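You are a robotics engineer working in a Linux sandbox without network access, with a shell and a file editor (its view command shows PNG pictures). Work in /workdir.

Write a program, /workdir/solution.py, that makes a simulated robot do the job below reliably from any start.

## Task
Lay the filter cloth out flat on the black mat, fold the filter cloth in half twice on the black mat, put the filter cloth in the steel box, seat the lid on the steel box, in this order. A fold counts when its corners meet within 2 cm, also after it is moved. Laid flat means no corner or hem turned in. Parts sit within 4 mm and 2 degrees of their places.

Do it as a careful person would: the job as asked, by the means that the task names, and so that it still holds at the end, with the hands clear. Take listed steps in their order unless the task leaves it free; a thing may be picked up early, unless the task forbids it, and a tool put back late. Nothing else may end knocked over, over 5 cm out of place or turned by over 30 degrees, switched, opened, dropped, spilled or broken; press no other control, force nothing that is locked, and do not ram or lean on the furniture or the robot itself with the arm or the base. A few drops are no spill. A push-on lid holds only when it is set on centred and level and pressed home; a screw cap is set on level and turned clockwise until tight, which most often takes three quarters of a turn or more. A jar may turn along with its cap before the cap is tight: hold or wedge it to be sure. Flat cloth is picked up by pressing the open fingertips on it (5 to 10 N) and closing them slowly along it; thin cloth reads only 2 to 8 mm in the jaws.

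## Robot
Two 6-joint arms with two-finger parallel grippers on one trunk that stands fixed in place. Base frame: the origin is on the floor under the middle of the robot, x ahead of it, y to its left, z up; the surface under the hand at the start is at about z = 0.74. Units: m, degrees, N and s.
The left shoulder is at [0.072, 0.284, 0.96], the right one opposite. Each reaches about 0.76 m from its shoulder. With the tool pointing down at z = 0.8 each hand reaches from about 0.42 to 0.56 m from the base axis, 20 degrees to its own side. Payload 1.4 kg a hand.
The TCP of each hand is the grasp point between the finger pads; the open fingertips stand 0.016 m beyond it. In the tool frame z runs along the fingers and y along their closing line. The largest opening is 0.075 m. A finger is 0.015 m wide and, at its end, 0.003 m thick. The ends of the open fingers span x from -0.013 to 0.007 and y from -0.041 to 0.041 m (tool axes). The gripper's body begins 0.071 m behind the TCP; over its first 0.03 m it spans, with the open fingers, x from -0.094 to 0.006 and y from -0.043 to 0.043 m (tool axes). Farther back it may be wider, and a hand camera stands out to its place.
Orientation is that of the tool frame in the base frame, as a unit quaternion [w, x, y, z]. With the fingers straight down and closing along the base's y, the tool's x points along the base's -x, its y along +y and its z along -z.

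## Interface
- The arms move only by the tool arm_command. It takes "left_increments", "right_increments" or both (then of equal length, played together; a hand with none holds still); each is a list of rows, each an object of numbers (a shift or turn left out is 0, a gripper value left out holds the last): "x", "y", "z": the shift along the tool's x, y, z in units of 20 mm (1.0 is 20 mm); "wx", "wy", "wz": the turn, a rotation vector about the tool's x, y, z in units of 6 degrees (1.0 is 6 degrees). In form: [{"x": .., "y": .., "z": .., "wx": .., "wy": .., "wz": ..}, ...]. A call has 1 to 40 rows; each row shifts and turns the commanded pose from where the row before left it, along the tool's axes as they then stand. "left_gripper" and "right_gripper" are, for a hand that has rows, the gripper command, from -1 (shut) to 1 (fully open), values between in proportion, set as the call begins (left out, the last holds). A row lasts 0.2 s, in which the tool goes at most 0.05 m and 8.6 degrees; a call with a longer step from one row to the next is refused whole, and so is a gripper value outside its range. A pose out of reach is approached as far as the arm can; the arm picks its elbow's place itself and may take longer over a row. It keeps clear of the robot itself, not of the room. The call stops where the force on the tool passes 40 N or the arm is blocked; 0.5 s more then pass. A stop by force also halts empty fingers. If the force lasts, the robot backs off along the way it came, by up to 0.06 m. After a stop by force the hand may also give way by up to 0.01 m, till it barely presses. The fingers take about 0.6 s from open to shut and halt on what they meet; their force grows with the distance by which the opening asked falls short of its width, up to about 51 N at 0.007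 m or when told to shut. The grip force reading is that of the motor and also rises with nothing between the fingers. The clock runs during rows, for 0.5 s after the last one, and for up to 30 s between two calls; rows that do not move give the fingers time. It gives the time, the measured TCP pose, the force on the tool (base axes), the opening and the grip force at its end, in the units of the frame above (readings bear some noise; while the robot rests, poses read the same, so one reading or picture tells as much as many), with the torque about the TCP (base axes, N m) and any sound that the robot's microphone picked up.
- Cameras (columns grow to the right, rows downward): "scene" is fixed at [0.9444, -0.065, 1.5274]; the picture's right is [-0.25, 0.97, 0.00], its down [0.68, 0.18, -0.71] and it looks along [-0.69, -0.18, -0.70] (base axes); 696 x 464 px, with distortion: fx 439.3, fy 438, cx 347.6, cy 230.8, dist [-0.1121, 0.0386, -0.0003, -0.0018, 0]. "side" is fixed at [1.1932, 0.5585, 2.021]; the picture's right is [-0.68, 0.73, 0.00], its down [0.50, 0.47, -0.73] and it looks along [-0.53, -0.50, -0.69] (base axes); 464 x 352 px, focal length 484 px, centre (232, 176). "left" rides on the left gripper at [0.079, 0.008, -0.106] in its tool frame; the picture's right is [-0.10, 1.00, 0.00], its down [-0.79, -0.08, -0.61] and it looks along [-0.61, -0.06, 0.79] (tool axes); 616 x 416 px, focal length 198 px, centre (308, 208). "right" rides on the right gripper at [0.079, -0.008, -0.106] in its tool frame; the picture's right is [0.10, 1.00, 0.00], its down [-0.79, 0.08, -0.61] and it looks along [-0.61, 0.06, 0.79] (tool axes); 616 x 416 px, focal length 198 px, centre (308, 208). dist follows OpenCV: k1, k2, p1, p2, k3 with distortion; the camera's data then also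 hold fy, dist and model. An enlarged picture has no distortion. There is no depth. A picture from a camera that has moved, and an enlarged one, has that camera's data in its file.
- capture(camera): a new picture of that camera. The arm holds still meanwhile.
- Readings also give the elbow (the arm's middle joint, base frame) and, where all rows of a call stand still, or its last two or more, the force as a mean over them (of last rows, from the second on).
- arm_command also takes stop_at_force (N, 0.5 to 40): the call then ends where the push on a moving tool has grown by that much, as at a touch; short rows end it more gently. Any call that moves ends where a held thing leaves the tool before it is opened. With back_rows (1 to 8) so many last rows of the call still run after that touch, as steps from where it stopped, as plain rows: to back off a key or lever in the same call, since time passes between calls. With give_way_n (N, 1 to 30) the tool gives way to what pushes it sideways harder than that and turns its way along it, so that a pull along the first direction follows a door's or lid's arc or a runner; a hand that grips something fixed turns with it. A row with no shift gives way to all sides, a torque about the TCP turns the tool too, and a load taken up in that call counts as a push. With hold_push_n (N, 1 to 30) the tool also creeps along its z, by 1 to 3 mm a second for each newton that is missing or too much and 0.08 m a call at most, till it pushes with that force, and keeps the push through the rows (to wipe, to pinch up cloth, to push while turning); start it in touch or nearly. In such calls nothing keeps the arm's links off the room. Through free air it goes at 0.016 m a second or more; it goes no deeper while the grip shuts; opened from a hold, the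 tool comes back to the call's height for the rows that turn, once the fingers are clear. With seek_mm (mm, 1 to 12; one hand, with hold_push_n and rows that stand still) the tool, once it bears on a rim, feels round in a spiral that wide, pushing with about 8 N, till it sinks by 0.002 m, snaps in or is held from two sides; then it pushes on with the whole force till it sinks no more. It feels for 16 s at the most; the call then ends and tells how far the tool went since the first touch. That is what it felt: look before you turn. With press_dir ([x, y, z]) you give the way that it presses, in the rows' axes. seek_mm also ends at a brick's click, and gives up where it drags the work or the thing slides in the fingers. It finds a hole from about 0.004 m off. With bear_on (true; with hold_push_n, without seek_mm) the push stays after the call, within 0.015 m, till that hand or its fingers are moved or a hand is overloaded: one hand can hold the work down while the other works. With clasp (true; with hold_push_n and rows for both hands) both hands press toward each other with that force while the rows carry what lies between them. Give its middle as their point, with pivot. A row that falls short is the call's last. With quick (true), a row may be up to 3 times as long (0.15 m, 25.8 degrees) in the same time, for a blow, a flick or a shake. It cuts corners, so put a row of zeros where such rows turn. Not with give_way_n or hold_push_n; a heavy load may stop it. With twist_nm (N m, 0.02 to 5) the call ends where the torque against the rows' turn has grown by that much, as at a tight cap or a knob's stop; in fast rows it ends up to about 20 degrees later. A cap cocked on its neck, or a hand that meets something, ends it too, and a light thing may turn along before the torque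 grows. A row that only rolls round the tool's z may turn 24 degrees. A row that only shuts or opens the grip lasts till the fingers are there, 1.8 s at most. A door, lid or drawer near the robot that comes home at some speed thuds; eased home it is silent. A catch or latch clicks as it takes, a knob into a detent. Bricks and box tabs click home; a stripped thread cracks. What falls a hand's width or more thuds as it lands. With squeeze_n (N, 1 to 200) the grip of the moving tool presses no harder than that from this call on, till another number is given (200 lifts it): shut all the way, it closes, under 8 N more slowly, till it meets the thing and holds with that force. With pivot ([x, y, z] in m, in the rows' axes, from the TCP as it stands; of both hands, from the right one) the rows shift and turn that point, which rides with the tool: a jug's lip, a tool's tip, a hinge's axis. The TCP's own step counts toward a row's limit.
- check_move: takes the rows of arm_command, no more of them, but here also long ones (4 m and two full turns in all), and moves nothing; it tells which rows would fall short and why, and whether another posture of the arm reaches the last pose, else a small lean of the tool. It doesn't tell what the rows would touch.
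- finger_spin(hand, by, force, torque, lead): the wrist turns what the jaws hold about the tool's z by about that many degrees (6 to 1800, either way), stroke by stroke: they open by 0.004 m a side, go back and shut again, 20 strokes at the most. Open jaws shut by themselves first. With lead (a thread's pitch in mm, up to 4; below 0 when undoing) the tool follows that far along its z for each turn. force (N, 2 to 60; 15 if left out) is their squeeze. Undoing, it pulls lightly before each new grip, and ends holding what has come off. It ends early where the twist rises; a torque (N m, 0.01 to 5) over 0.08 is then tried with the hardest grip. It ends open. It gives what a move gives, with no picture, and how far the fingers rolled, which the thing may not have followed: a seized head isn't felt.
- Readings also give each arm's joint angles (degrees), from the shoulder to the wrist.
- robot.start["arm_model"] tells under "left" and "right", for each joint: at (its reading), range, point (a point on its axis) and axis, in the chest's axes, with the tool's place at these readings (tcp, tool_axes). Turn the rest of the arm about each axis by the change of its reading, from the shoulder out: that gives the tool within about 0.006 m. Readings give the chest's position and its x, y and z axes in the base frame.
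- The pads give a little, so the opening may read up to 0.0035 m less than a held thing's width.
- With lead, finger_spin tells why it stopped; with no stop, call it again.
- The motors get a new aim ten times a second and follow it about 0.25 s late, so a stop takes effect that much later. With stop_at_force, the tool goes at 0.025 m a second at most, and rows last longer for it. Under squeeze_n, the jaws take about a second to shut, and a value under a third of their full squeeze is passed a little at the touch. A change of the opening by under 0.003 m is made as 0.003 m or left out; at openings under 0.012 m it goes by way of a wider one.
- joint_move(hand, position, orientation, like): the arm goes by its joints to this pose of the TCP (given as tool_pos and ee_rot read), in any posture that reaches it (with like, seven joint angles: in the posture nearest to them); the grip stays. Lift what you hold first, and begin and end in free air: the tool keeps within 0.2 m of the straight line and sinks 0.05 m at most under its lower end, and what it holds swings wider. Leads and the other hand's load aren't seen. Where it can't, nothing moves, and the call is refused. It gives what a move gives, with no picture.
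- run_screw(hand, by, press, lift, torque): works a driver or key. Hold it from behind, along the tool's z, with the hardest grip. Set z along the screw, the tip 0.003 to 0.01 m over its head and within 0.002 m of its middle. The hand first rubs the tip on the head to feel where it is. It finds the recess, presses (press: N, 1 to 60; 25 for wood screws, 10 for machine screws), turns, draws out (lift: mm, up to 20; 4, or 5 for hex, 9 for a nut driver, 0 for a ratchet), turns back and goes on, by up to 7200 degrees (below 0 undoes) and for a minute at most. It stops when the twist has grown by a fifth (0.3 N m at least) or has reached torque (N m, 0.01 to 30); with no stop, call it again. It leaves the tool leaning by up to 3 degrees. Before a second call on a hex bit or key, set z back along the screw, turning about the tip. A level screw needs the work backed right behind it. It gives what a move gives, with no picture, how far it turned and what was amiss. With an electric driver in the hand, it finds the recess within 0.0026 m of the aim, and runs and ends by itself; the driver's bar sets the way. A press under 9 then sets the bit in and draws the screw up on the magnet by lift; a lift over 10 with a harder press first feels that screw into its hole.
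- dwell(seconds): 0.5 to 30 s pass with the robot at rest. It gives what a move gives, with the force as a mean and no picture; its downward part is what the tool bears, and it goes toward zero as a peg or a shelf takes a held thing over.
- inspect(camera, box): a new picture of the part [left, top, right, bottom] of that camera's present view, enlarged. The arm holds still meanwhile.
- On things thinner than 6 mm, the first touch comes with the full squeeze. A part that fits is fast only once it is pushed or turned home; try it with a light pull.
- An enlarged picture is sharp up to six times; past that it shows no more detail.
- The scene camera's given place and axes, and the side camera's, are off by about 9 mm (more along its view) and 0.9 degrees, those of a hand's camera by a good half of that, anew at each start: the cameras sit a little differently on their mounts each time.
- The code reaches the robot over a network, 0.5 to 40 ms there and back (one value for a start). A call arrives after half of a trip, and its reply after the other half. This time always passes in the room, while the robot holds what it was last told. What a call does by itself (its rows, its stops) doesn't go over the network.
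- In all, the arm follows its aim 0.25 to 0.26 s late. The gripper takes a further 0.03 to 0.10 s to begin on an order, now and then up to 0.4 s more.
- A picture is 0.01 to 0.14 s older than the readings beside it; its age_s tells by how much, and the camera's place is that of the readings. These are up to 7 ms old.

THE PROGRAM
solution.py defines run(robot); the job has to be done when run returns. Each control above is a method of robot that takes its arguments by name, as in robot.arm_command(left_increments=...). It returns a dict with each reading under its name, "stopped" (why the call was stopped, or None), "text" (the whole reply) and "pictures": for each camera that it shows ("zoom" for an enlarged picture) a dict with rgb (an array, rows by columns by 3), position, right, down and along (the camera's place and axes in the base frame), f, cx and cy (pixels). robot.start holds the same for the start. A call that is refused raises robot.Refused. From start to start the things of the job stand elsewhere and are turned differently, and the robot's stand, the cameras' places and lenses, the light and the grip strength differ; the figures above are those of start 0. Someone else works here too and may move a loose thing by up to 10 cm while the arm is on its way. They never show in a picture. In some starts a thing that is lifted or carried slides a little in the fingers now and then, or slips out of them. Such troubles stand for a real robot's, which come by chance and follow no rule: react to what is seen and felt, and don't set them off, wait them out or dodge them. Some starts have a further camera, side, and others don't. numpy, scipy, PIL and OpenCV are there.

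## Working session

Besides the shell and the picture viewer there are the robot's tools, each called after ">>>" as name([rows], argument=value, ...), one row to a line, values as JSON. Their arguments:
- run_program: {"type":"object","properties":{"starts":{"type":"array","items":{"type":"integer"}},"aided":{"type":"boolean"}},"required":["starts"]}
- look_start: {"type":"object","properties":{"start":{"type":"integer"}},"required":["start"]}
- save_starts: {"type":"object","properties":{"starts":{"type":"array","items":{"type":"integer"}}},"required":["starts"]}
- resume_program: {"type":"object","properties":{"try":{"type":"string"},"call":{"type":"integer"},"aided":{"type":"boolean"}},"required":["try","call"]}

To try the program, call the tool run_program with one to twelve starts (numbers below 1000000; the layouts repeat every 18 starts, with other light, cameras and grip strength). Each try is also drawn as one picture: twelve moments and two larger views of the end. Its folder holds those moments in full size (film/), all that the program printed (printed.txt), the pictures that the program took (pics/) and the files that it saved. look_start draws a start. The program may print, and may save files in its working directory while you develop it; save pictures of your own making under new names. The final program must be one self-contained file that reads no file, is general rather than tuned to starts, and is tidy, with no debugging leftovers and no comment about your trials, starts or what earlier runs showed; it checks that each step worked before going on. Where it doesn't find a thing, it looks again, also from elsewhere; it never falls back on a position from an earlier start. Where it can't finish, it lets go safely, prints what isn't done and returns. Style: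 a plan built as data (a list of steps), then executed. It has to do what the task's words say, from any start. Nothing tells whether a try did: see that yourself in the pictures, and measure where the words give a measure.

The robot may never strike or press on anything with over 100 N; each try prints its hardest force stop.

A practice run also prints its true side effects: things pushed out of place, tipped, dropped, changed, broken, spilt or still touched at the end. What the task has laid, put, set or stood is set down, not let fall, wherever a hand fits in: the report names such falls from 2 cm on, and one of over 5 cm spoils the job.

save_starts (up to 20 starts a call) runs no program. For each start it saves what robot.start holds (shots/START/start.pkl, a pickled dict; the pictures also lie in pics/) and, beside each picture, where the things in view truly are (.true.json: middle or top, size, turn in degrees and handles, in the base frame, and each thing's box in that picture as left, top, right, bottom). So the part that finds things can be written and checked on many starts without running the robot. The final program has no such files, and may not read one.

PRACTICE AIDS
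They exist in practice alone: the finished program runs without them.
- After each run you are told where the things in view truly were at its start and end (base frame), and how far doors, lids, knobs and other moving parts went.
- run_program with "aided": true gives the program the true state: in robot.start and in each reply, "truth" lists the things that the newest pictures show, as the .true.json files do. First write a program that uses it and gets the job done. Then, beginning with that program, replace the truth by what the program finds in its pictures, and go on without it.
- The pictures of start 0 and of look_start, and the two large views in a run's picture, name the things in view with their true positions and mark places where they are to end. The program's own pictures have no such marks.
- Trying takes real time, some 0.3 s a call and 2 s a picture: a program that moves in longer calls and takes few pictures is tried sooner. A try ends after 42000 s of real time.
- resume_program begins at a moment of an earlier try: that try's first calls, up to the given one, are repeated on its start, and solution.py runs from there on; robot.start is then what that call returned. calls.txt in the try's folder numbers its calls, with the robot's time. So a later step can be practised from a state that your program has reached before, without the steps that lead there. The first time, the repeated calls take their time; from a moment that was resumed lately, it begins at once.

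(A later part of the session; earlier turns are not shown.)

```bash
cd /workdir && cat src/d_motion.py src/e_setup.py
```

```text
# ---------------------------------------------------------------- motion

JOINT_SIGNS = {'left': np.array([-1, 1, 1, 1, 1, 1]), 'right': np.array([1, 1, 1, 1, -1, -1])}
JOINT_STIFFNESS = np.array([80., 80, 80, 10, 10, 10])
JOINT_EASE = np.array([1, 1, 1, 0.5, 0.3, 0.3])
OPEN = 0.075
ROW_TIME = 0.2
GRIPPER_BALLS = np.array([[-0.044, 0, -0.12, 0.04], [-0.066, 0, -0.085, 0.045], [-0.022, 0, -0.085, 0.045],
                          [0.04, 0, -0.105, 0.014], [0.085, 0, -0.112, 0.021], [-0.02, 0, -0.045, 0.032],
                          [-0.008, 0, -0.015, 0.02], [-0.003, 0, 0.005, 0.012]])
PLATE = np.array([[-0.09, -0.432, 0.795], [0.161, 0.432, 0.858]])
PLATE_MARGINS = np.array([0.017, 0.015, 0.017, 0.017, 0.034, 0.035, 0.015, 0.016, 0.038, 0.038, 0.048])
ARM_GAP = 0.02


def grip_axes(facing, tilt=0.0, tilt_heading=None):
    """Tool axes with the camera looking along facing, and the fingers tilted toward tilt_heading."""
    toward = facing if tilt_heading is None else tilt_heading
    return turn(-tilt * np.r_[left_of(direction(toward)), 0]) @ about_z(facing) @ FINGERS_DOWN


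def gap_between(balls, others):
    return (norm(balls[:, None, :3] - others[:, :3], axis=2) - balls[:, 3:] - others[:, 3]).min()


def tip_jacobian(q):
    def tip(angles):
        tcp, axes = chain(angles)[3:]
        return tcp + axes @ TCP_TO_TIP
    return np.array([(tip(q + 1e-4 * e) - tip(q)) / 1e-4 for e in np.eye(6)]).T


class Hand:
    """One arm, addressed by the true pose of the point between its fingertips."""

    def __init__(self, name, survey, start, obstacles):
        self.name, self.survey, self.obstacles = name, survey, obstacles
        self.read(start)
        self.aim = self.q.copy()
        self.goal = self.q.copy()
        self.load, self.support, self.burden = np.zeros(6), np.zeros(6), 0.0
        self.opening, self.astray = OPEN, False

    def read(self, reply):
        angles = np.array(reply[self.name + '_joint angles'])[[0, 1, 3, 4, 5, 6]]
        self.q = rad(angles - [0, 0, 0, 0, 90, 0]) * JOINT_SIGNS[self.name]
        self.width = reply[self.name + '_grip_width']
        self.force = self.survey.stand()[1] @ reply[self.name + '_wrist_force']

    @property
    def foot(self):
        return self.survey.foot_pose(self.name)[0]

    def pose(self, q=None):
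        tcp, axes = self.survey.tool_pose(self.name, self.q if q is None else q)
        return tcp + axes @ TCP_TO_TIP, axes

    @property
    def tip(self):
        return self.pose()[0]

    def joints(self, tip, axes):
        return self.survey.joints_for(self.name, tip - axes @ TCP_TO_TIP, axes)

    def crowding(self, q):
        """How far each part of the hand intrudes on the room kept round the robot, the table and the things on it."""
        balls = self.balls(q)[-11:]
        shift, swing = self.survey.stand()
        centres = (balls[:, :3] - shift) @ swing
        gaps = [norm(centres - np.clip(centres, *PLATE), axis=1) - balls[:, 3] - PLATE_MARGINS,
                norm(balls[3:, :2] - self.foot[:2], axis=1) - balls[3:, 3] - 0.07,
                balls[:-3, 2] - balls[:-3, 3] - MAT_Z - 0.015]
        gaps += [thing.gaps(balls[:-2]) - 0.013 for thing in self.obstacles.values()]
        return np.maximum(-np.concatenate(gaps), 0)

    def can_take(self, q, intrusion=0.0):
        return joint_room(q) > rad(2) and self.crowding(q).max() <= intrusion

    def reach(self, tip, axes, guess=None, hinge=None):
        """Joint angles that put the fingertips there, the axes turned as little as need be, and that about the hinge."""
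        def misfit(q):
            place, actual = self.pose(q)
            error = turn_vector(actual @ axes.T)
            error = error if hinge is None else error - 0.7 * (error @ hinge) * hinge
            return np.r_[(place - tip) / 0.0005, error / rad(10), self.crowding(q) / 0.001]

        low, high = JOINT_LOW + rad(2), JOINT_HIGH - rad(2)
        q = self.joints(tip, axes)
        guess = q if guess is None else guess
        if self.can_take(q) and abs(q[5] - guess[5]) < np.pi:
            return q
        return least_squares(misfit, np.clip(guess, low + 0.01, high - 0.01), bounds=(low, high), ftol=1e-3,
                             max_nfev=60).x

    def shifted(self, q, tip):
        """Joint angles near these that bring the fingertips to this place nearby."""
        for _ in range(3):
            slopes = self.survey.foot_pose(self.name)[1] @ tip_jacobian(q) * JOINT_EASE
            step = slopes.T @ np.linalg.solve(slopes @ slopes.T + 1e-4 * np.eye(3), tip - self.pose(q)[0])
            q = np.clip(q + JOINT_EASE * step, JOINT_LOW - rad(2), JOINT_HIGH + rad(2))
        return q

    def outward(self, xy):
        return heading(np.asarray(xy)[:2] - self.foot[:2])

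    def balls(self, q=None):
        """Balls (x, y, z, radius) that cover the arm; the last eight are the hand."""
        q = (self.q if q is None else q) + self.survey.x[self.survey.part[self.name]][:6]
        elbow, joint, wrist, tcp, axes = chain(q)
        motor = wrist + 0.055 * np.cross(about_z(q[0])[:, 1], unit(joint - wrist))
        centres = np.vstack([np.linspace(0 * elbow, elbow, 6), np.linspace(elbow, joint, 6), wrist, motor,
                             tcp + GRIPPER_BALLS[:, :3] @ axes.T])
        foot, lean = self.survey.foot_pose(self.name)
        return np.c_[foot + centres @ lean.T, np.r_[np.full(14, 0.042), GRIPPER_BALLS[:, 3]]]

    def fingers(self, q, opening):
        """Balls that cover the fingers at this opening."""
        tip, axes = self.pose(q)
        return np.array([np.r_[tip + axes @ [x, side * (opening / 2 + y), z], radius] for side in (1, -1)
                         for x, y, z, radius in ((0, 0, -0.006, 0.008), (-0.004, 0.002, -0.024, 0.012),
                                                 (-0.01, 0.004, -0.045, 0.018))])

    def bearing(self, force, q=None):
        """The joint offsets with which the fingertips exert this force."""
        return tip_jacobian(self.q if q is None else q).T @ (self.survey.stand()[1].T @ force) / JOINT_STIFFNESS

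    def aims_along(self, path, load):
        """Joint aims that make the sticking joints follow the path, bear the hand's burden and end with this load."""
        usual = stiction(self.q)
        lead = np.clip(self.aim - self.q - self.load - self.support, -1.8 * usual, 1.8 * usual)
        ways = first_ways = np.sign(lead)
        surplus = np.maximum(np.abs(lead) - usual, -rad(0.15)) * (np.abs(lead) > 0.6 * usual) * (not self.load.any())
        driven, last, aims = np.zeros(6, bool), self.q, []
        for k, q in enumerate(path):
            moves, presses = np.abs(q - last) > rad(0.1), np.abs(load) > 0.5 * usual
            ways = np.where(presses, np.sign(load), np.where(moves, np.sign(q - last), ways))
            driven, last = driven | moves | presses, np.where(moves, q, last)
            kept = (ways == first_ways) * (np.abs(q - self.q) < rad(15)) * ~presses
            lead = lead + driven * np.clip(ways * (stiction(q) + kept * surplus) - lead, -rad(1.6), rad(1.6))
            share = min((k + 1) / max(len(path) - 1, 1), 1)
            self.support = self.bearing(self.burden * UP, q) if self.burden else np.zeros(6)
            aims.append(q + lead + self.support + self.load + share * (load - self.load))
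        return aims


def row_between(before, after):
    """The row that leads from one set of joint angles to another."""
    (tcp, axes), (next_tcp, next_axes) = chain(before)[3:], chain(after)[3:]
    numbers = np.r_[axes.T @ (next_tcp - tcp) / 0.02, turn_vector(axes.T @ next_axes) / rad(6)]
    return dict(zip(('x', 'y', 'z', 'wx', 'wy', 'wz'), numbers.tolist()))


def row_length(before, after):
    """That row's share of the longest step allowed."""
    numbers = list(row_between(before, after).values())
    return max(norm(numbers[:3]) * 0.02 / 0.049, norm(numbers[3:]) * 6 / 8.4)


def short_steps(before, after):
    """The way between two sets of joint angles for each hand, cut into steps that a row can make."""
    parts = int(np.ceil(max(row_length(a, b) for a, b in zip(before, after))))
    if parts <= 1:
        return [after]
    stops = np.linspace(before, after, parts + 1)
    return [step for a, b in zip(stops, stops[1:]) for step in short_steps(a, b)]


def paced(path):
    """The path (steps by hands by joints), slowed where it is fast and eased in and out."""
    lengths = np.array([max(max(row_length(a, b) for a, b in zip(before, after)), np.abs(after - before).max() / rad(13))
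                        for before, after in zip(path, path[1:])])
    gone = np.cumsum(lengths) - lengths / 2
    allowed = np.minimum(np.sqrt(0.04 + np.minimum(0.5 * gone, 0.22 * (lengths.sum() - gone))), 0.86)
    times = np.r_[0, np.cumsum(np.maximum(lengths / allowed, 1))]
    return interp1d(times, path, axis=0)(np.linspace(0, times[-1], int(np.ceil(times[-1] - 0.01)) + 1))


class Rig:
    """Both arms and all cameras."""

    def __init__(self, robot, survey):
        self.robot, self.survey, self.obstacles, self.time = robot, survey, {}, 0.0
        self.left, self.right = self.hands = [Hand(name, survey, robot.start, self.obstacles) for name in HANDS]

    def other(self, hand):
        return self.right if hand is self.left else self.left

    def hidden(self, view):
        """Where the robot may stand between the camera and the table."""
        mask = np.uint8(~view.clear_of_gripper())
        shift, swing = self.survey.stand()
        plate = np.array([[x, y, z] for x in np.linspace(*PLATE[:, 0], 3) for y in np.linspace(*PLATE[:, 1], 9)
                          for z in PLATE[:, 2]]) @ swing.T + shift
        plate = plate[(plate - view.place) @ view.axes[:, 2] > 0.05]
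        if len(plate):
            cv2.fillConvexPoly(mask, cv2.convexHull(np.int32(view.project(plate))), 1)
        for hand in self.hands:
            for ball in hand.balls()[:0 if hand.name == view.camera else None]:
                depth = (ball[:3] - view.place) @ view.axes[:, 2]
                if depth > 0.1:
                    radius = (ball[3] + 0.022) * view.focal[0] * norm(ball[:3] - view.place) / depth ** 2
                    cv2.circle(mask, tuple(int(n) for n in view.project(ball[:3])), int(radius), 1, -1)
        return mask > 0

    def read(self, reply):
        for hand in self.hands:
            hand.read(reply)
        self.time = reply['time_s']
        return reply

    def anchor(self, hand):
        """Make the pose where the hand is its commanded pose, which is unknown after a row fell short."""
        q = hand.q.copy()
        tcp, axes = chain(q)[3:]
        angles = np.degrees(q * JOINT_SIGNS[hand.name]) + [0, 0, 0, 0, 90, 0]
        with suppress(self.robot.Refused):
            self.read(self.robot.joint_move(hand=hand.name, position=(self.survey.foot[hand.name] + tcp).tolist(),
                                            orientation=np.roll(Rotation.from_matrix(axes).as_quat(), 1).tolist(),
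                                            like=np.insert(angles, 2, 0).tolist()))
            hand.aim, hand.astray = q, False
        note('anchor', hand.name, not hand.astray)

    def command(self, steps, **arguments):
        """One call that leads the hands' aims through these steps; its reply, and the number of rows that ran."""
        for hand, aims in steps.items():
            arguments[hand.name + '_increments'] = [row_between(a, b) for a, b in zip([hand.aim] + aims, aims)]
        reply = self.read(self.robot.arm_command(**arguments))
        short = dict(re.findall(r'(\w+) hand out of reach.*?row (\d+)', reply['text'])) if len(steps) == 2 else {}
        count = min([len(aims)] + [int(row) for row in short.values()])
        for hand, aims in steps.items():
            hand.aim, hand.astray = aims[count - 1], hand.astray or hand.name in short
            if reply['stopped']:
                hand.aim, hand.goal, hand.astray = hand.q.copy(), hand.q.copy(), False
                hand.load, hand.support = np.zeros(6), np.zeros(6)
            if hand.astray and hand.tip[2] > MAT_Z + 0.025:
                self.anchor(hand)
        return reply, count

    def set_jaws(self, openings):
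        for hand, opening in openings.items():
            hand.opening = opening
        return {hand.name + '_gripper': float(2 * opening / OPEN - 1) for hand, opening in openings.items()}

    def play(self, paths, openings=None, loads=None, **options):
        """Run joint paths of equal length; False if the robot stopped short of their end."""
        hands, aims = list(paths), []
        path = paced(np.stack([[hand.q] + list(paths[hand]) for hand in hands], 1))
        for k, hand in enumerate(hands):
            load = (loads or {}).get(hand, np.zeros(6))
            aims.append(hand.aims_along(list(path[1:, k]) + [path[-1, k]], load))
            hand.goal, hand.load = path[-1, k], load
        steps = [np.array([hand.aim for hand in hands])]
        for step in np.stack(aims, 1):
            steps += short_steps(steps[-1], step)
        steps, jaws, setbacks = steps[1:], self.set_jaws(openings or {}), 0
        while steps:
            chunk = (short_steps(np.array([hand.aim for hand in hands]), steps[0]) + steps[1:])
            reply, count = self.command({hand: [step[k] for step in chunk[:40]] for k, hand in enumerate(hands)},
                                        **jaws, **options)
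            setbacks += count < len(chunk[:40])
            if reply['stopped'] or 'meet the other arm' in reply['text'] or setbacks > 3:
                return False
            steps, jaws = chunk[count:], {}
        return True

    def skirt(self, before, after, depth=3):
        """The step from one set of joint angles to the next, with more stops where it would cut close by something."""
        middle = {hand: (before[hand] + q) / 2 for hand, q in after.items()}
        cutting = [hand for hand, q in middle.items() if hand.crowding(q).max() > 0.007]
        if not cutting or not depth:
            return [after]
        for hand in cutting:
            place = (hand.pose(before[hand])[0] + hand.pose(after[hand])[0]) / 2
            middle[hand] = hand.reach(place, hand.pose(middle[hand])[1], middle[hand])
        if any(hand.crowding(middle[hand]).max() > 0.007 for hand in cutting):
            return [after]
        return self.skirt(before, middle, depth - 1) + self.skirt(middle, after, depth - 1)

    def trace(self, routes, speed, rows=1, arcs=False):
        """Joint paths that lead the fingertips in step through lists of joint angles, straight or round the shoulder."""
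        steps = [{hand: hand.q for hand in routes}]
        stops = {hand: [(hand.pose(q)[0], q) for q in [hand.q] + route] for hand, route in routes.items()}
        for k in range(len(next(iter(routes.values())))):
            legs = {hand: stop[k] + stop[k + 1] for hand, stop in stops.items()}
            count = max(max(norm(end - tip) / (speed * ROW_TIME), np.abs(end_q - q).max() / rad(12))
                        for tip, q, end, end_q in legs.values())
            for share in np.linspace(0, 1, max(int(np.ceil(count)), rows) + 1)[1:]:
                step = {}
                for hand, (tip, q, end, end_q) in legs.items():
                    place = tip + share * (end - tip)
                    if arcs:
                        radii = norm(np.array([tip, end])[:, :2] - hand.foot[:2], axis=1)
                        place[:2] = hand.foot[:2] + np.interp(share, [0, 1], radii) * direction(hand.outward(place))
                    step[hand] = hand.shifted(q + share * (end_q - q), place)
                    if share < 1 and hand.crowding(step[hand]).max() > 0.003:
                        step[hand] = hand.reach(place, hand.pose(step[hand])[1], step[hand])
                steps += self.skirt(steps[-1], step)
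        return {hand: [step[hand] for step in steps[1:]] for hand in routes}

    def line(self, routes, speed=0.2, rows=1, **extras):
        return self.play(self.trace(routes, speed, rows), **extras)

    def swing(self, goals, **extras):
        """Go to these joint angles by the shortest way."""
        count = int(max(np.abs(q - hand.q).max() / rad(12) for hand, q in goals.items())) + 2
        return self.play({hand: np.linspace(hand.q, q, count)[1:] for hand, q in goals.items()}, **extras)

    def travel(self, goals, **extras):
        """Go through free air to these joint angles, one hand waiting for the other where they would meet."""
        paths = self.trace({hand: [q] for hand, q in goals.items()}, 0.25, arcs=True)
        count = len(next(iter(paths.values())))
        balls = [[hand.balls(q) for q in [hand.q] + paths.get(hand, [hand.q] * count)] for hand in self.hands]

        def steps(wait):
            return np.clip(np.arange(count + abs(wait) + 1)[:, None] - np.maximum([wait, -wait], 0), 0, count)

        def gap(wait):
            return min(gap_between(balls[0][i], balls[1][j]) for i, j in steps(wait))

        wait = max((0, -count // 2, count // 2, -count, count), key=lambda wait: min(gap(wait), ARM_GAP))
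        return self.play({hand: [([hand.q] + paths[hand])[k] for k in ks[1:]]
                          for hand, ks in zip(self.hands, steps(wait).T) if hand in goals}, **extras)

    def settle(self, hands, within=0.003, tries=2):
        """Nudge the joints until the fingertips rest where they were last sent."""
        for _ in range(tries):
            astray = [hand for hand in hands if norm(hand.tip - hand.pose(hand.goal)[0]) > within]
            if astray:
                self.play({hand: [hand.goal] for hand in astray})

    def grip(self, openings, rows=2, **options):
        """Set the fingers' openings while the arms keep their aim."""
        self.command({hand: [hand.aim] * rows for hand in openings}, **self.set_jaws(openings), **options)

    def rest(self, seconds):
        self.read(self.robot.dwell(seconds=seconds))

    def look(self, camera):
        """A new picture; that of a hand camera is fitted to the mat."""
        for pause in (0, 1.0):
            if pause:
                self.rest(pause)
            view = self.survey.view(camera, self.robot.capture(camera=camera)['pictures'][camera])
            view.registered = camera not in HANDS or self.survey.register(view)
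            if view.registered:
                break
        view.hidden = self.hidden(view)
        return view

    def glance(self, hand):
        """A new picture of a hand's camera, placed by the arm's readings alone."""
        return self.survey.view(hand.name, self.robot.capture(camera=hand.name)['pictures'][hand.name])

    def zoom(self, view, points, margin=0.0):
        """An enlarged picture, from where the view was taken, of the part round these points."""
        spots = np.array([point + margin * np.array([x, y, 0]) for point in points for x in (-1, 1) for y in (-1, 1)])
        pixels, size = view.project(spots), np.array(view.rgb.shape[1::-1])
        span = size * np.clip((np.ptp(pixels, axis=0) / size).max(), 1 / 6, 1)
        corner = np.clip((pixels.min(0) + pixels.max(0) - span) / 2, 0, size - span)
        box = [int(n) for n in np.r_[corner, corner + span]]
        close = self.survey.view(view.camera, self.robot.inspect(camera=view.camera, box=box)['pictures']['zoom'])
        close.place, close.axes = view.place, view.axes
        close.hidden = self.hidden(close)
        return close

    def fixed_views(self, points, margin=0.0):
        """Enlarged pictures of these points from the cameras that stand in the room."""
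        return [self.zoom(self.survey.view(*start), points, margin) for start in self.survey.fixed.items()]

    def close_views(self, hands, points, margin):
        """Enlarged pictures of these points from the cameras in the room and those of these hands."""
        return self.fixed_views(points, margin) + [self.zoom(self.look(hand.name), points, margin) for hand in hands]


# ---------------------------------------------------------------- getting ready

def start_survey(robot):
    """Find the mat and fit the fixed cameras to it."""
    pictures = dict(robot.start['pictures'])
    fixed = [name for name in ('scene', 'side') if name in pictures]
    for camera in fixed * 3:
        view = View(camera, pictures[camera])
        mat = find_mat(view)
        if mat is not None:
            break
        pictures[camera] = robot.capture(camera=camera)['pictures'][camera]
    else:
        raise Failed('the mat is not in view')
    survey = Survey(robot.start, *mat)
    survey.white[camera] = view.white
    for camera in fixed:
        view = survey.view(camera, pictures[camera])
        measure_white(view)
        survey.register(view)
        measure_white(view)
        survey.white[camera] = view.white
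        survey.fixed[camera] = pictures[camera]
    return survey


def survey_poses(hand):
    """Poses high over the table from which the hand's camera sees the sides of the mat."""
    middle = hand.outward((0, 0))
    inward = -1 if hand.name == 'left' else 1
    poses = []
    for swing, reach, height, tilt, roll in ((-18, 0.33, 0.27, 8, 25), (-12, 0.42, 0.20, 12, -20),
                                             (-25, 0.47, 0.16, 20, 60), (-22, 0.40, 0.25, 42, 0)):
        way = middle + inward * rad(swing)
        poses.append(hand.reach(at(hand.foot[:2] + reach * direction(way), height),
                                grip_axes(way + inward * rad(roll), rad(tilt), way)))
    return poses


def learn_arms(rig):
    """Show each hand's camera the mat from several poses."""
    views = {hand: [] for hand in rig.hands}
    for poses in zip(*[survey_poses(hand) for hand in rig.hands]):
        rig.swing(dict(zip(rig.hands, poses)))
        for hand in rig.hands:
            view = rig.look(hand.name)
            if view.registered and measure_white(view):
                rig.survey.white[hand.name] = view.white
            views[hand].append(view)
    for hand in rig.hands:
        rig.survey.register_fingers(hand.name, views[hand])
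```

```bash
cd /workdir && cat src/f_cloth_vision.py src/g_cloth_hands.py
```

```text
# ---------------------------------------------------------------- seeing the cloth

TABLE_GRID = Grid((-0.30, -0.47), (0.37, 0.50), 0.001)


def disc(radius):
    return cv2.getStructuringElement(cv2.MORPH_ELLIPSE, (2 * radius + 1,) * 2)


def largest_patch(mask):
    """The outline of the mask's largest patch as (row, column) cells, and the patch with its holes filled."""
    outlines = cv2.findContours(np.uint8(mask), cv2.RETR_EXTERNAL, cv2.CHAIN_APPROX_NONE)[0]
    filled = np.zeros(mask.shape, np.uint8)
    if not outlines:
        return np.zeros((0, 2)), filled > 0
    outline = max(outlines, key=cv2.contourArea)
    return outline[:, 0, ::-1], cv2.drawContours(filled, [outline], 0, 1, -1) > 0


def table_pixels(view):
    """Where the view shows the table top or what lies on it."""
    rows, columns = view.rgb.shape[:2]
    pixels = np.stack(np.meshgrid(np.arange(2, columns, 4), np.arange(2, rows, 4)), -1)
    xy = view.on_plane(pixels)[..., :2]
    on_table = (xy @ SIDE_NORMALS[:, :2].T < TABLE_SIDES + [-0.005, 0.03, 0.03, 0]).all(-1)
    return cv2.resize(np.uint8(on_table), (columns, rows), interpolation=cv2.INTER_NEAREST) > 0


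def cloth_pixels(view):
    """Where the view shows the cloth: bright, and of a hue that no blend of wood and grey has."""
    logs = np.log(cv2.GaussianBlur(view.rgb.astype(np.float32), (0, 0), 2.0) + 4)
    tint = logs[..., :2] - logs[..., 1:] - view.white
    hue, light = tint[..., 1] - 1.47 * tint[..., 0], view.logs[..., 1]
    usable = table_pixels(view) & (view.rgb[..., 2] < 246)
    plain = usable & (hue < 0.055)
    if plain.sum() > 2000:
        hue = hue - np.median(hue[plain])
    hued = usable & (hue > 0.045) & (tint[..., 1] > 0.08) & ((view.rgb[..., 0] < 248) | (tint[..., 1] < 0.25))
    sure = cv2.erode(np.uint8(hued), disc(4)) > 0
    if sure.sum() < 30:
        return np.zeros(light.shape, bool)
    level = np.percentile(light[sure], 60)
    dark = plain & (light < level - 0.5) & view.grey() & ~view.hidden
    floor = np.median(light[dark]) + 0.2 if dark.sum() > 2000 else level - 0.7
    core = cv2.morphologyEx(np.uint8(hued & (light > floor)), cv2.MORPH_OPEN, disc(2))
    rim = ((cv2.dilate(core, disc(3)) > 0) & (light > np.maximum(cv2.dilate(light, disc(3)) - 0.42, floor))
           & (view.tint()[..., 0] < 0.14) & (tint[..., 1] > 0.09))
    mask = np.uint8(rim | (cv2.erode(core, disc(3)) > 0))
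    return cv2.medianBlur(cv2.morphologyEx(mask, cv2.MORPH_CLOSE, disc(2)), 3) > 0


class Outline:
    """The cloth's outline on the mat's plane, as points a millimetre apart, counter-clockwise."""

    def __init__(self, mask):
        cells, self.mask = largest_patch(mask)
        self.area = self.mask.sum() * TABLE_GRID.step ** 2
        self.points = np.zeros((0, 2))
        if self.area > 5e-4:
            xy = gaussian_filter1d(TABLE_GRID.place(cells), 1.0, axis=0, mode='wrap')
            xy = xy if cv2.contourArea(np.float32(xy), True) > 0 else xy[::-1]
            along = np.r_[0, np.cumsum(norm(np.diff(xy, axis=0), axis=1))]
            self.points = np.stack([np.interp(np.arange(0, along[-1], 0.001), along, c) for c in xy.T], 1)
            self.middle = TABLE_GRID.place(np.argwhere(self.mask).mean(0))

    def peaks(self, arm, widest):
        """Where the outline, taken at this scale, turns left most sharply."""
        if len(self.points) < 4 * arm:
            return []
        ahead, behind = (unit(np.roll(self.points, -k, 0) - self.points) for k in (arm, -arm))
        angles = np.arctan2((left_of(ahead) * behind).sum(1), (ahead * behind).sum(1)) % (2 * np.pi)
        return np.flatnonzero((angles == minimum_filter1d(angles, arm, mode='wrap')) & (angles < widest))

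    @cached_property
    def corners(self):
        """The pointed places of the outline, and the square corners whose tips stand up or are turned in."""
        pointed = [Corner(np.roll(self.points, -k, 0), 4, 32, 0.001) for k in self.peaks(22, rad(135))]
        cropped = [Corner(np.roll(self.points, -k, 0), 26, 70, 0.016) for k in self.peaks(55, rad(120))]
        corners = []
        for corner in sorted(pointed + [c for c in cropped if c.doubt < 6 and c.blunt > 0.003], key=lambda c: c.doubt):
            if all(norm(corner.xy - other.xy) > 0.028 for other in corners):
                corners.append(corner)
        return corners

    def nearest(self, xy):
        return int(norm(self.points - xy, axis=1).argmin())

    def crossing(self, xy, along):
        """The place nearest to xy where the outline crosses the line through it."""
        aside = np.abs((self.points - xy) @ left_of(along))
        return self.points[(norm(self.points - xy, axis=1) + 10 * aside).argmin()]

    def bulge(self, start, end, skip=0.0):
        """How far the outline strays from the straight line between two of its places, the shorter way round."""
        first, last = sorted((self.nearest(start), self.nearest(end)))
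        arc = min(self.points[first:last + 1], np.vstack([self.points[last:], self.points[:first + 1]]), key=len)
        middle = np.minimum(norm(arc - start, axis=1), norm(arc - end, axis=1)) >= skip
        return np.abs((arc[middle] - start) @ left_of(unit(end - start))).max(initial=0)

    def quad(self, ahead):
        """The corners near-left, far-left, far-right and near-right of a four-cornered outline, else None."""
        if len(self.corners) < 4:
            return None
        ways = [a * ahead + b * left_of(ahead) for a, b in ((-1, 1), (1, 1), (1, -1), (-1, -1))]
        quad = [max(self.corners, key=lambda corner: corner.xy @ way) for way in ways]
        return quad if len(set(quad)) == 4 else None


class Corner:
    """A corner of an outline that starts there: where its sides meet, how much of its tip is missing, how sure it is."""

    def __init__(self, points, first, last, missing):
        sides, anchors, wobble = [], [], 0
        for stretch in (points[first:last], points[-first:-last:-1]):
            anchor, way = stretch.mean(0), np.linalg.svd(stretch - stretch.mean(0))[2][0]
            wobble = max(wobble, np.abs((stretch - anchor) @ left_of(way)).max())
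            sides.append(way * np.sign(way @ (stretch[-1] - stretch[0])))
            anchors.append(anchor)
        steps = np.linalg.lstsq(np.transpose([sides[0], -sides[1]]), anchors[1] - anchors[0], rcond=None)[0]
        crossing = anchors[0] + steps[0] * sides[0]
        self.inward = unit(sides[0] + sides[1])
        self.blunt = max(((np.vstack([points[:last], points[-last:]]) - crossing) @ self.inward).min(), 0)
        self.xy = crossing if self.blunt < missing + 0.003 else points[0]
        self.angle = np.arccos(np.clip(sides[0] @ sides[1], -1, 1))
        self.doubt = (((self.angle - np.pi / 2) / rad(12)) ** 2 + (max(self.blunt - missing, 0) / 0.0015) ** 2
                      + (wobble / 0.0015) ** 2 + missing / 0.008)


def cloth_outline(views):
    """The outline of what some view shows as cloth and no view shows as bare."""
    cloth, bare = False, False
    for view in views:
        pixels, light = cloth_pixels(view), view.logs[..., 1]
        pale = ~pixels & ~view.wood() & (light > (np.median(light[pixels]) - 0.3 if pixels.any() else np.inf))
        unknown = view.hidden | (cv2.dilate(cv2.erode(np.uint8(pale), disc(2)), disc(4)) > 0)
        shown = np.uint8(TABLE_GRID.draw(view, pixels, MAT_Z + 0.001) > 0.5)
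        filled = largest_patch(cv2.morphologyEx(shown, cv2.MORPH_CLOSE, disc(9)))[1]
        cloth, bare = cloth | filled, bare | (TABLE_GRID.draw(view, ~unknown, MAT_Z + 0.001) > 0.9) & ~filled
    return Outline(cv2.morphologyEx(np.uint8(cloth & ~bare), cv2.MORPH_OPEN, disc(1)))


def printed_line(views, xy, along, stretch, height, reach):
    """The point abreast of xy on the line that is printed along this stretch from it; None if none shows."""
    across = np.arange(-reach - 0.006, reach + 0.006, 0.0005)
    spots = xy + np.linspace(*stretch, 17)[:, None, None] * along + across[:, None] * left_of(along)
    offsets = []
    for view in views:
        pixels = view.project(np.dstack([spots, np.full(spots.shape[:2], MAT_Z + height)]))
        if view.inside(pixels).all() and not view.sample(np.uint8(view.hidden), pixels).any():
            blue = gaussian_filter1d(view.sample(view.logs[..., 2] - view.logs[..., 0], pixels).mean(0), 2)
            dip = np.minimum(blue[:-24], blue[24:]) - blue[12:-12]
            offsets += [across[12 + dip.argmax()]] if dip.max() > 0.012 else []
    return xy + np.median(offsets) * left_of(along) if offsets else None


# ---------------------------------------------------------------- handling the cloth

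CLOTH_SIDE = 0.318
LAYER = 0.002
SCOOP_OPENINGS = {1: 0.034, 2: 0.038, 4: 0.046}
SCOOP_STEPS = {1: 0.0013, 2: 0.003, 4: 0.006}
SCOOP_MARGIN = 0.006
SCOOP_DEPTH = 0.02
PINCH_INSET = 0.018
JAW_SPEED = 0.026
PRESS_FORCE = 2.0
HOVER = 0.09
HOLDING = 0.0011
ELBOW_SPARE = rad(37)


def side_of(hand):
    return 1 if hand.name == 'left' else -1


def upright(hand, tip, facing=None, tilt=0.0):
    """Joint angles for this place with the fingers pointing down as nearly as they can, facing so or as now."""
    way = hand.outward(tip)
    roll = np.clip(hand.q[5] if facing is None else facing - way, JOINT_LOW[5], JOINT_HIGH[5])
    guess = np.r_[hand.joints(tip, grip_axes(way, tilt))[:5], roll]
    return hand.reach(tip, grip_axes(way + roll, tilt, way), guess, np.r_[left_of(direction(way)), 0])


def watch_pose(hand, xy):
    """A pose high by the shoulder from which the hand's camera sees this place clear of the fingers."""
    way, far = hand.outward(xy), norm(xy - hand.foot[:2])
    tilt = np.clip(np.arctan2(far - 0.13, 0.45) - rad(8), rad(12), rad(45))
    return upright(hand, at(hand.foot[:2] + 0.24 * direction(way), 0.33), way, tilt)


def park_pose(hand):
    """A pose off to the arm's own side, out of the other's way and of the cameras' view."""
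    way = hand.outward((0, 0)) / 4 + side_of(hand) * rad(55)
    return upright(hand, at(hand.foot[:2] + 0.27 * direction(way), 0.3), way, rad(20))


def tipped(toward, angle):
    """The turn that tips this level direction downward."""
    return turn(np.r_[left_of(toward), 0] * angle)


class Scoop:
    """A grasp in which one finger holds the cloth down and the other sweeps a corner over the mat up against it."""

    press, aims, lead, narrowest, slide = 3.0, 2, 0.0, 0.014, 0.85

    def __init__(self, hand, xy, bisector, layers, swing, side, least_tilt):
        self.hand, self.bisector, self.layers, self.least_tilt = hand, bisector, layers, least_tilt
        self.opening, self.step, self.swing = SCOOP_OPENINGS[layers], SCOOP_STEPS[layers], swing
        self.inward = direction(heading(bisector) + swing)
        self.facing = hand.outward(xy) + wrap(heading(self.inward) + side * np.pi / 2 - hand.outward(xy))
        self.aim_at(xy)

    def aim_at(self, xy):
        """Take this as the place to be grasped, and tilt the fingers until the arm has room to spare there."""
        hand, self.xy = self.hand, xy
        for self.tilt in np.arange(self.least_tilt, rad(49), rad(2)):
            self.place()
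            self.axes = grip_axes(self.facing, self.tilt)
            self.q = hand.joints(at(self.middle), self.leaning(0))
            lifted = hand.joints(at(self.pinch, 0.015), self.leaning(1))
            self.possible = hand.can_take(self.q) and joint_room(lifted) > rad(2)
            if self.possible and min(self.q[2], lifted[2]) > ELBOW_SPARE:
                break
        fingers = hand.fingers(self.q, self.opening)
        self.possible = self.possible and all(thing.gaps(fingers).min() > 0.004 for thing in hand.obstacles.values())
        self.balls = hand.balls(self.q)
        self.cost = (self.tilt / rad(30)) ** 2 + (self.swing / rad(25)) ** 2

    def place(self):
        """Set where the open fingers come down, and where they meet."""
        heel = min(self.tilt / rad(12), 1) * 0.005 * direction(self.facing)
        self.middle = (self.xy + heel + self.inward * (self.opening / 2 - SCOOP_MARGIN)
                       + self.opening / 2 * (self.bisector - self.inward * (self.inward @ self.bisector)))
        self.pinch = self.middle + self.opening / 2 * self.inward

    def leaning(self, shut):
        """Axes that keep the outer finger on the mat and the inner one on the cloth when the jaws are so far shut."""
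        return tipped(self.inward, -self.step / max((1 - shut) * self.opening, self.narrowest)) @ self.axes

    def pose(self, height, xy=None, shut=0.0):
        tip = at(self.middle if xy is None else xy, height + 0.005 * np.sin(self.tilt) + self.step / 2)
        return self.hand.reach(tip, self.leaning(shut), self.q, self.axes[:, 1])

    def sighted(self, view, within):
        """Where a view from close by shows the place to be taken; None if it is not there."""
        outline = cloth_outline([view])
        if not len(outline.points):
            return None
        corners = [corner.xy for corner in outline.corners if corner.inward @ self.bisector > 0.3]
        places = sorted(corners, key=lambda xy: norm(xy - self.xy)) + [outline.points[outline.nearest(self.xy)]]
        return next((xy for xy in places if norm(xy - self.xy) < within), None)

    def aimed(self, view, within):
        xy = self.sighted(view, within)
        if xy is not None:
            self.aim_at(xy)
        return xy is not None

    def miss(self):
        return self.hand.tip[:2] - self.middle

    def amiss(self, rig):
        return not -0.007 < self.miss() @ self.inward < 0.004 or norm(self.miss()) > 0.008

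    def sweeping(self, shares):
        """Joint aims with which the sticking joints slide the fingers to their meeting place, as the jaws shut so far."""
        hand, start = self.hand, self.hand.tip[:2]
        path = np.array([self.pose(-0.003, start + shut * (self.pinch - start), shut) for shut in shares])
        moves, usual = path[-1] - path[0], stiction(hand.q)
        ways = np.where(np.abs(moves) > rad(0.5), np.sign(moves), np.sign(hand.aim - hand.q))
        if not self.slide:
            ways = np.where(np.abs(hand.load) > 0.5 * usual, np.sign(hand.load), ways)
        pull = hand.bearing(np.r_[self.inward, 0])
        pull = pull * self.lead / norm(hand.pose(hand.q + pull)[0] - hand.tip)
        hand.goal, hand.load = path[-1], hand.load + pull
        return list(path + hand.load + ways * usual * np.where(ways * hand.load < 0, self.slide or 1, 1))

    def hem(self, toward):
        """The heading of the corner's hem that runs more nearly that way."""
        angle = wrap(heading(toward) - heading(self.bisector))
        return heading(toward) - angle + np.copysign(np.pi / 4, angle)

    def carrying(self, hem, yaw, over, bend):
        """Axes that keep a line of this heading level, the cloth yawed, turned over about it and bent at the tips."""
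        body = left_of(direction(hem)) * np.sign(left_of(direction(hem)) @ self.bisector)
        return about_z(yaw) @ tipped(body, over) @ tipped(self.inward, bend - np.pi / 2) @ self.axes


class EdgeScoop(Scoop):
    """A scoop of a place on the cloth's edge, the bisector standing square to it."""

    def sighted(self, view, within):
        outline = cloth_outline([view])
        xy = outline.crossing(self.xy, self.bisector) if len(outline.points) else None
        return xy if xy is not None and norm(xy - self.xy) < within else None


class LinePinch(EdgeScoop):
    """A grasp in which both fingers press on the cloth, either side of a printed line's end, and gather it up."""

    press, aims = 7.0, 4

    def place(self):
        self.middle = self.pinch = self.xy + PINCH_INSET * self.bisector
        self.step = 0.0

    def amiss(self, rig):
        """Whether the fingertips, where they have come down, are off the edge or off the line between them."""
        across, tip = left_of(self.bisector), self.hand.tip
        line = printed_line([rig.glance(self.hand)], tip[:2], self.bisector, (0.0, 0.02), tip[2] - MAT_Z, 0.009)
        note('   line', self.hand.name[0], None if line is None else np.array([(line - self.xy) @ across, (tip[:2] - line) @ across]))
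        if line is not None:
            self.xy = self.xy + ((line - self.xy) @ across) * across
            self.place()
        return not -0.007 < self.miss() @ self.bisector < 0.004 or abs(self.miss() @ across) > 0.0015


def scoop_options(hand, corner, layers=1, tilts=(0,), swings=(0, 15, -15, 30, -30), kind=Scoop):
    """The scoops of this corner that the hand can make, the easiest first."""
    options = [kind(hand, corner.xy, corner.inward, layers, rad(swing), side, rad(tilt))
               for swing in swings for side in (1, -1) for tilt in tilts]
    return sorted((scoop for scoop in options if scoop.possible), key=lambda scoop: scoop.cost)


def touch_down(rig, scoops):
    """Set the open fingertips on their places, again where they miss."""
    rig.line({s.hand: [s.pose(0.024)] for s in scoops}, rows=3)
    astray, leads = scoops, dict.fromkeys(scoops, 0.0)
    for left in reversed(range(scoops[0].aims)):
        rig.line({s.hand: [s.pose(0.009, s.middle + leads[s])] for s in astray}, rows=2)
        rig.line({s.hand: [s.pose(-0.003, s.middle + leads[s])] for s in astray}, speed=0.03,
                 loads={s.hand: s.hand.bearing(-s.press * UP) for s in astray})
        note(' miss', *[np.array([s.miss() @ s.bisector, s.miss() @ left_of(s.bisector)]) for s in astray])
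        astray = [s for s in astray if s.amiss(rig)]
        if not left or not astray:
            break
        leads = {s: leads[s] - 0.7 * s.miss() for s in astray}
        rig.line({s.hand: [s.pose(0.02, s.middle + leads[s])] for s in astray}, rows=2)


def sweep(rig, scoops):
    """Shut the jaws slowly while each hand follows the place where its fingers are to meet."""
    closed = JAW_SPEED * ROW_TIME * np.arange(max(s.opening for s in scoops) / JAW_SPEED / ROW_TIME + 2)
    aims = {s.hand: s.sweeping(np.minimum(closed / s.opening, 1)) for s in scoops}
    rig.command({hand: list(np.linspace(hand.aim, path[0], 3)[1:]) for hand, path in aims.items()})
    stage_scoop('ready', scoops)
    rig.command({hand: path[1:] for hand, path in aims.items()}, **rig.set_jaws(dict.fromkeys(aims, 0.0)), squeeze_n=30)
    if max(hand.width for hand in aims) > 0.006:
        rig.rest(0.5)
    note('  swept', *[f'w{s.hand.width * 1e4:.0f} lag {(s.pinch - s.hand.tip[:2]) @ s.inward * 1e3:.0f} z{(s.hand.tip[2] - MAT_Z) * 1e3:.1f}' for s in scoops])
    stage_scoop('shut', scoops)
    for scoop in scoops:
        scoop.pinch = scoop.hand.tip[:2]
    rig.line({s.hand: [s.pose(0.016, s.pinch, 1)] for s in scoops}, speed=0.1)


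def take(rig, scoops, within=0.025):
    """Look closely, set the open fingers down and sweep the cloth up; whether all hands hold it."""
    idle = {hand: park_pose(hand) for hand in rig.hands if all(s.hand is not hand for s in scoops) and hand.opening}
    for tried, steeper in enumerate((1.0, 1.4, 0.5)):
        if not rig.travel({s.hand: s.pose(HOVER) for s in scoops} | idle, openings={s.hand: s.opening for s in scoops}):
            return False
        idle = {}
        for scoop in scoops:
            scoop.step *= steeper
            stage_variant(scoop, tried)
            if not scoop.aimed(rig.look(scoop.hand.name), within + 0.01 * tried):
                note('aim failed')
                return False
        touch_down(rig, scoops)
        note(*[f'press {s.hand.name[0]} {(s.xy * 1e3).round()} in {np.degrees(heading(s.inward)):.0f} face {np.degrees(s.facing):.0f} tilt {np.degrees(s.tilt):.0f} z{(s.hand.tip[2] - MAT_Z) * 1e3:.0f} off {s.miss() @ s.bisector * 1e3:.0f},{s.miss() @ left_of(s.bisector) * 1e3:.0f} F{s.hand.force[2]:.0f} step {s.step * 1e3:.1f} |' for s in scoops])
        stage_scoop('down', scoops)
        sweep(rig, scoops)
        stage_scoop('held', scoops)
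        scoops = [s for s in scoops if s.hand.width < HOLDING]
        if not scoops:
            return True
        rig.line({s.hand: [s.pose(0.008, s.xy + SCOOP_DEPTH * s.bisector, 1)] for s in scoops}, speed=0.05)
        let_go(rig, [scoop.hand for scoop in scoops])
    return False


def let_go(rig, hands, opening=0.018):
    """Open the fingers a little and draw them back off the cloth."""
    rig.grip(dict.fromkeys(hands, opening), rows=2)
    routes = {}
    for hand in hands:
        tip, axes = hand.pose()
        routes[hand] = [hand.reach(tip - back * axes[:, 2] + up * UP, axes, hand.q)
                        for back, up in ((0.024, 0.006), (0.04, 0.03))]
    rig.line(routes, speed=0.12)


def pinch_anywhere(rig, outline):
    """Pinch the cloth up where it is deepest and a hand gets at it; that hand, or None."""
    depth = cv2.distanceTransform(np.uint8(outline.mask), cv2.DIST_L2, 3)[::12, ::12]
    cells = np.argwhere(depth > 8)
    for xy in TABLE_GRID.place(12 * cells[np.argsort(-depth[tuple(cells.T)])])[:80]:
        hand = min(rig.hands, key=lambda hand: norm(xy - hand.foot[:2]))
        low, high = (upright(hand, at(xy, height), hand.outward(xy)) for height in (0.002, 0.12))
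        clear = all(thing.gaps(hand.fingers(low, 0.04)).min() > 0.006 for thing in rig.obstacles.values())
        if clear and not rig.obstacles['lid'].outside(xy) < 0 and norm(hand.pose(low)[0] - at(xy)) < 0.006:
            rig.travel({hand: high, rig.other(hand): park_pose(rig.other(hand))}, openings={hand: 0.04})
            rig.line({hand: [upright(hand, at(xy, 0.03))]}, speed=0.12)
            rig.line({hand: [low]}, speed=0.03, loads={hand: hand.bearing(-PRESS_FORCE * UP, low)})
            rig.grip({hand: 0.0}, rows=9, squeeze_n=30)
            rig.line({hand: [high]}, speed=0.12)
            return hand if hand.width > HOLDING else None
    return None


def put_down(rig):
    """Lower whatever the hands still hold to just over the mat, and let it go."""
    for hand in rig.hands:
        if hand.opening == 0 and hand.width > HOLDING and hand.tip[2] > MAT_Z + 0.04:
            side = side_of(hand)
            place = np.clip(hand.tip[:2] * [1, side], [-0.12, 0.08], [0.05, 0.14]) * [1, side]
            rig.line({hand: [upright(hand, at(place, 0.015))]}, speed=0.15)
        if hand.opening == 0:
            let_go(rig, [hand], 0.03)
```

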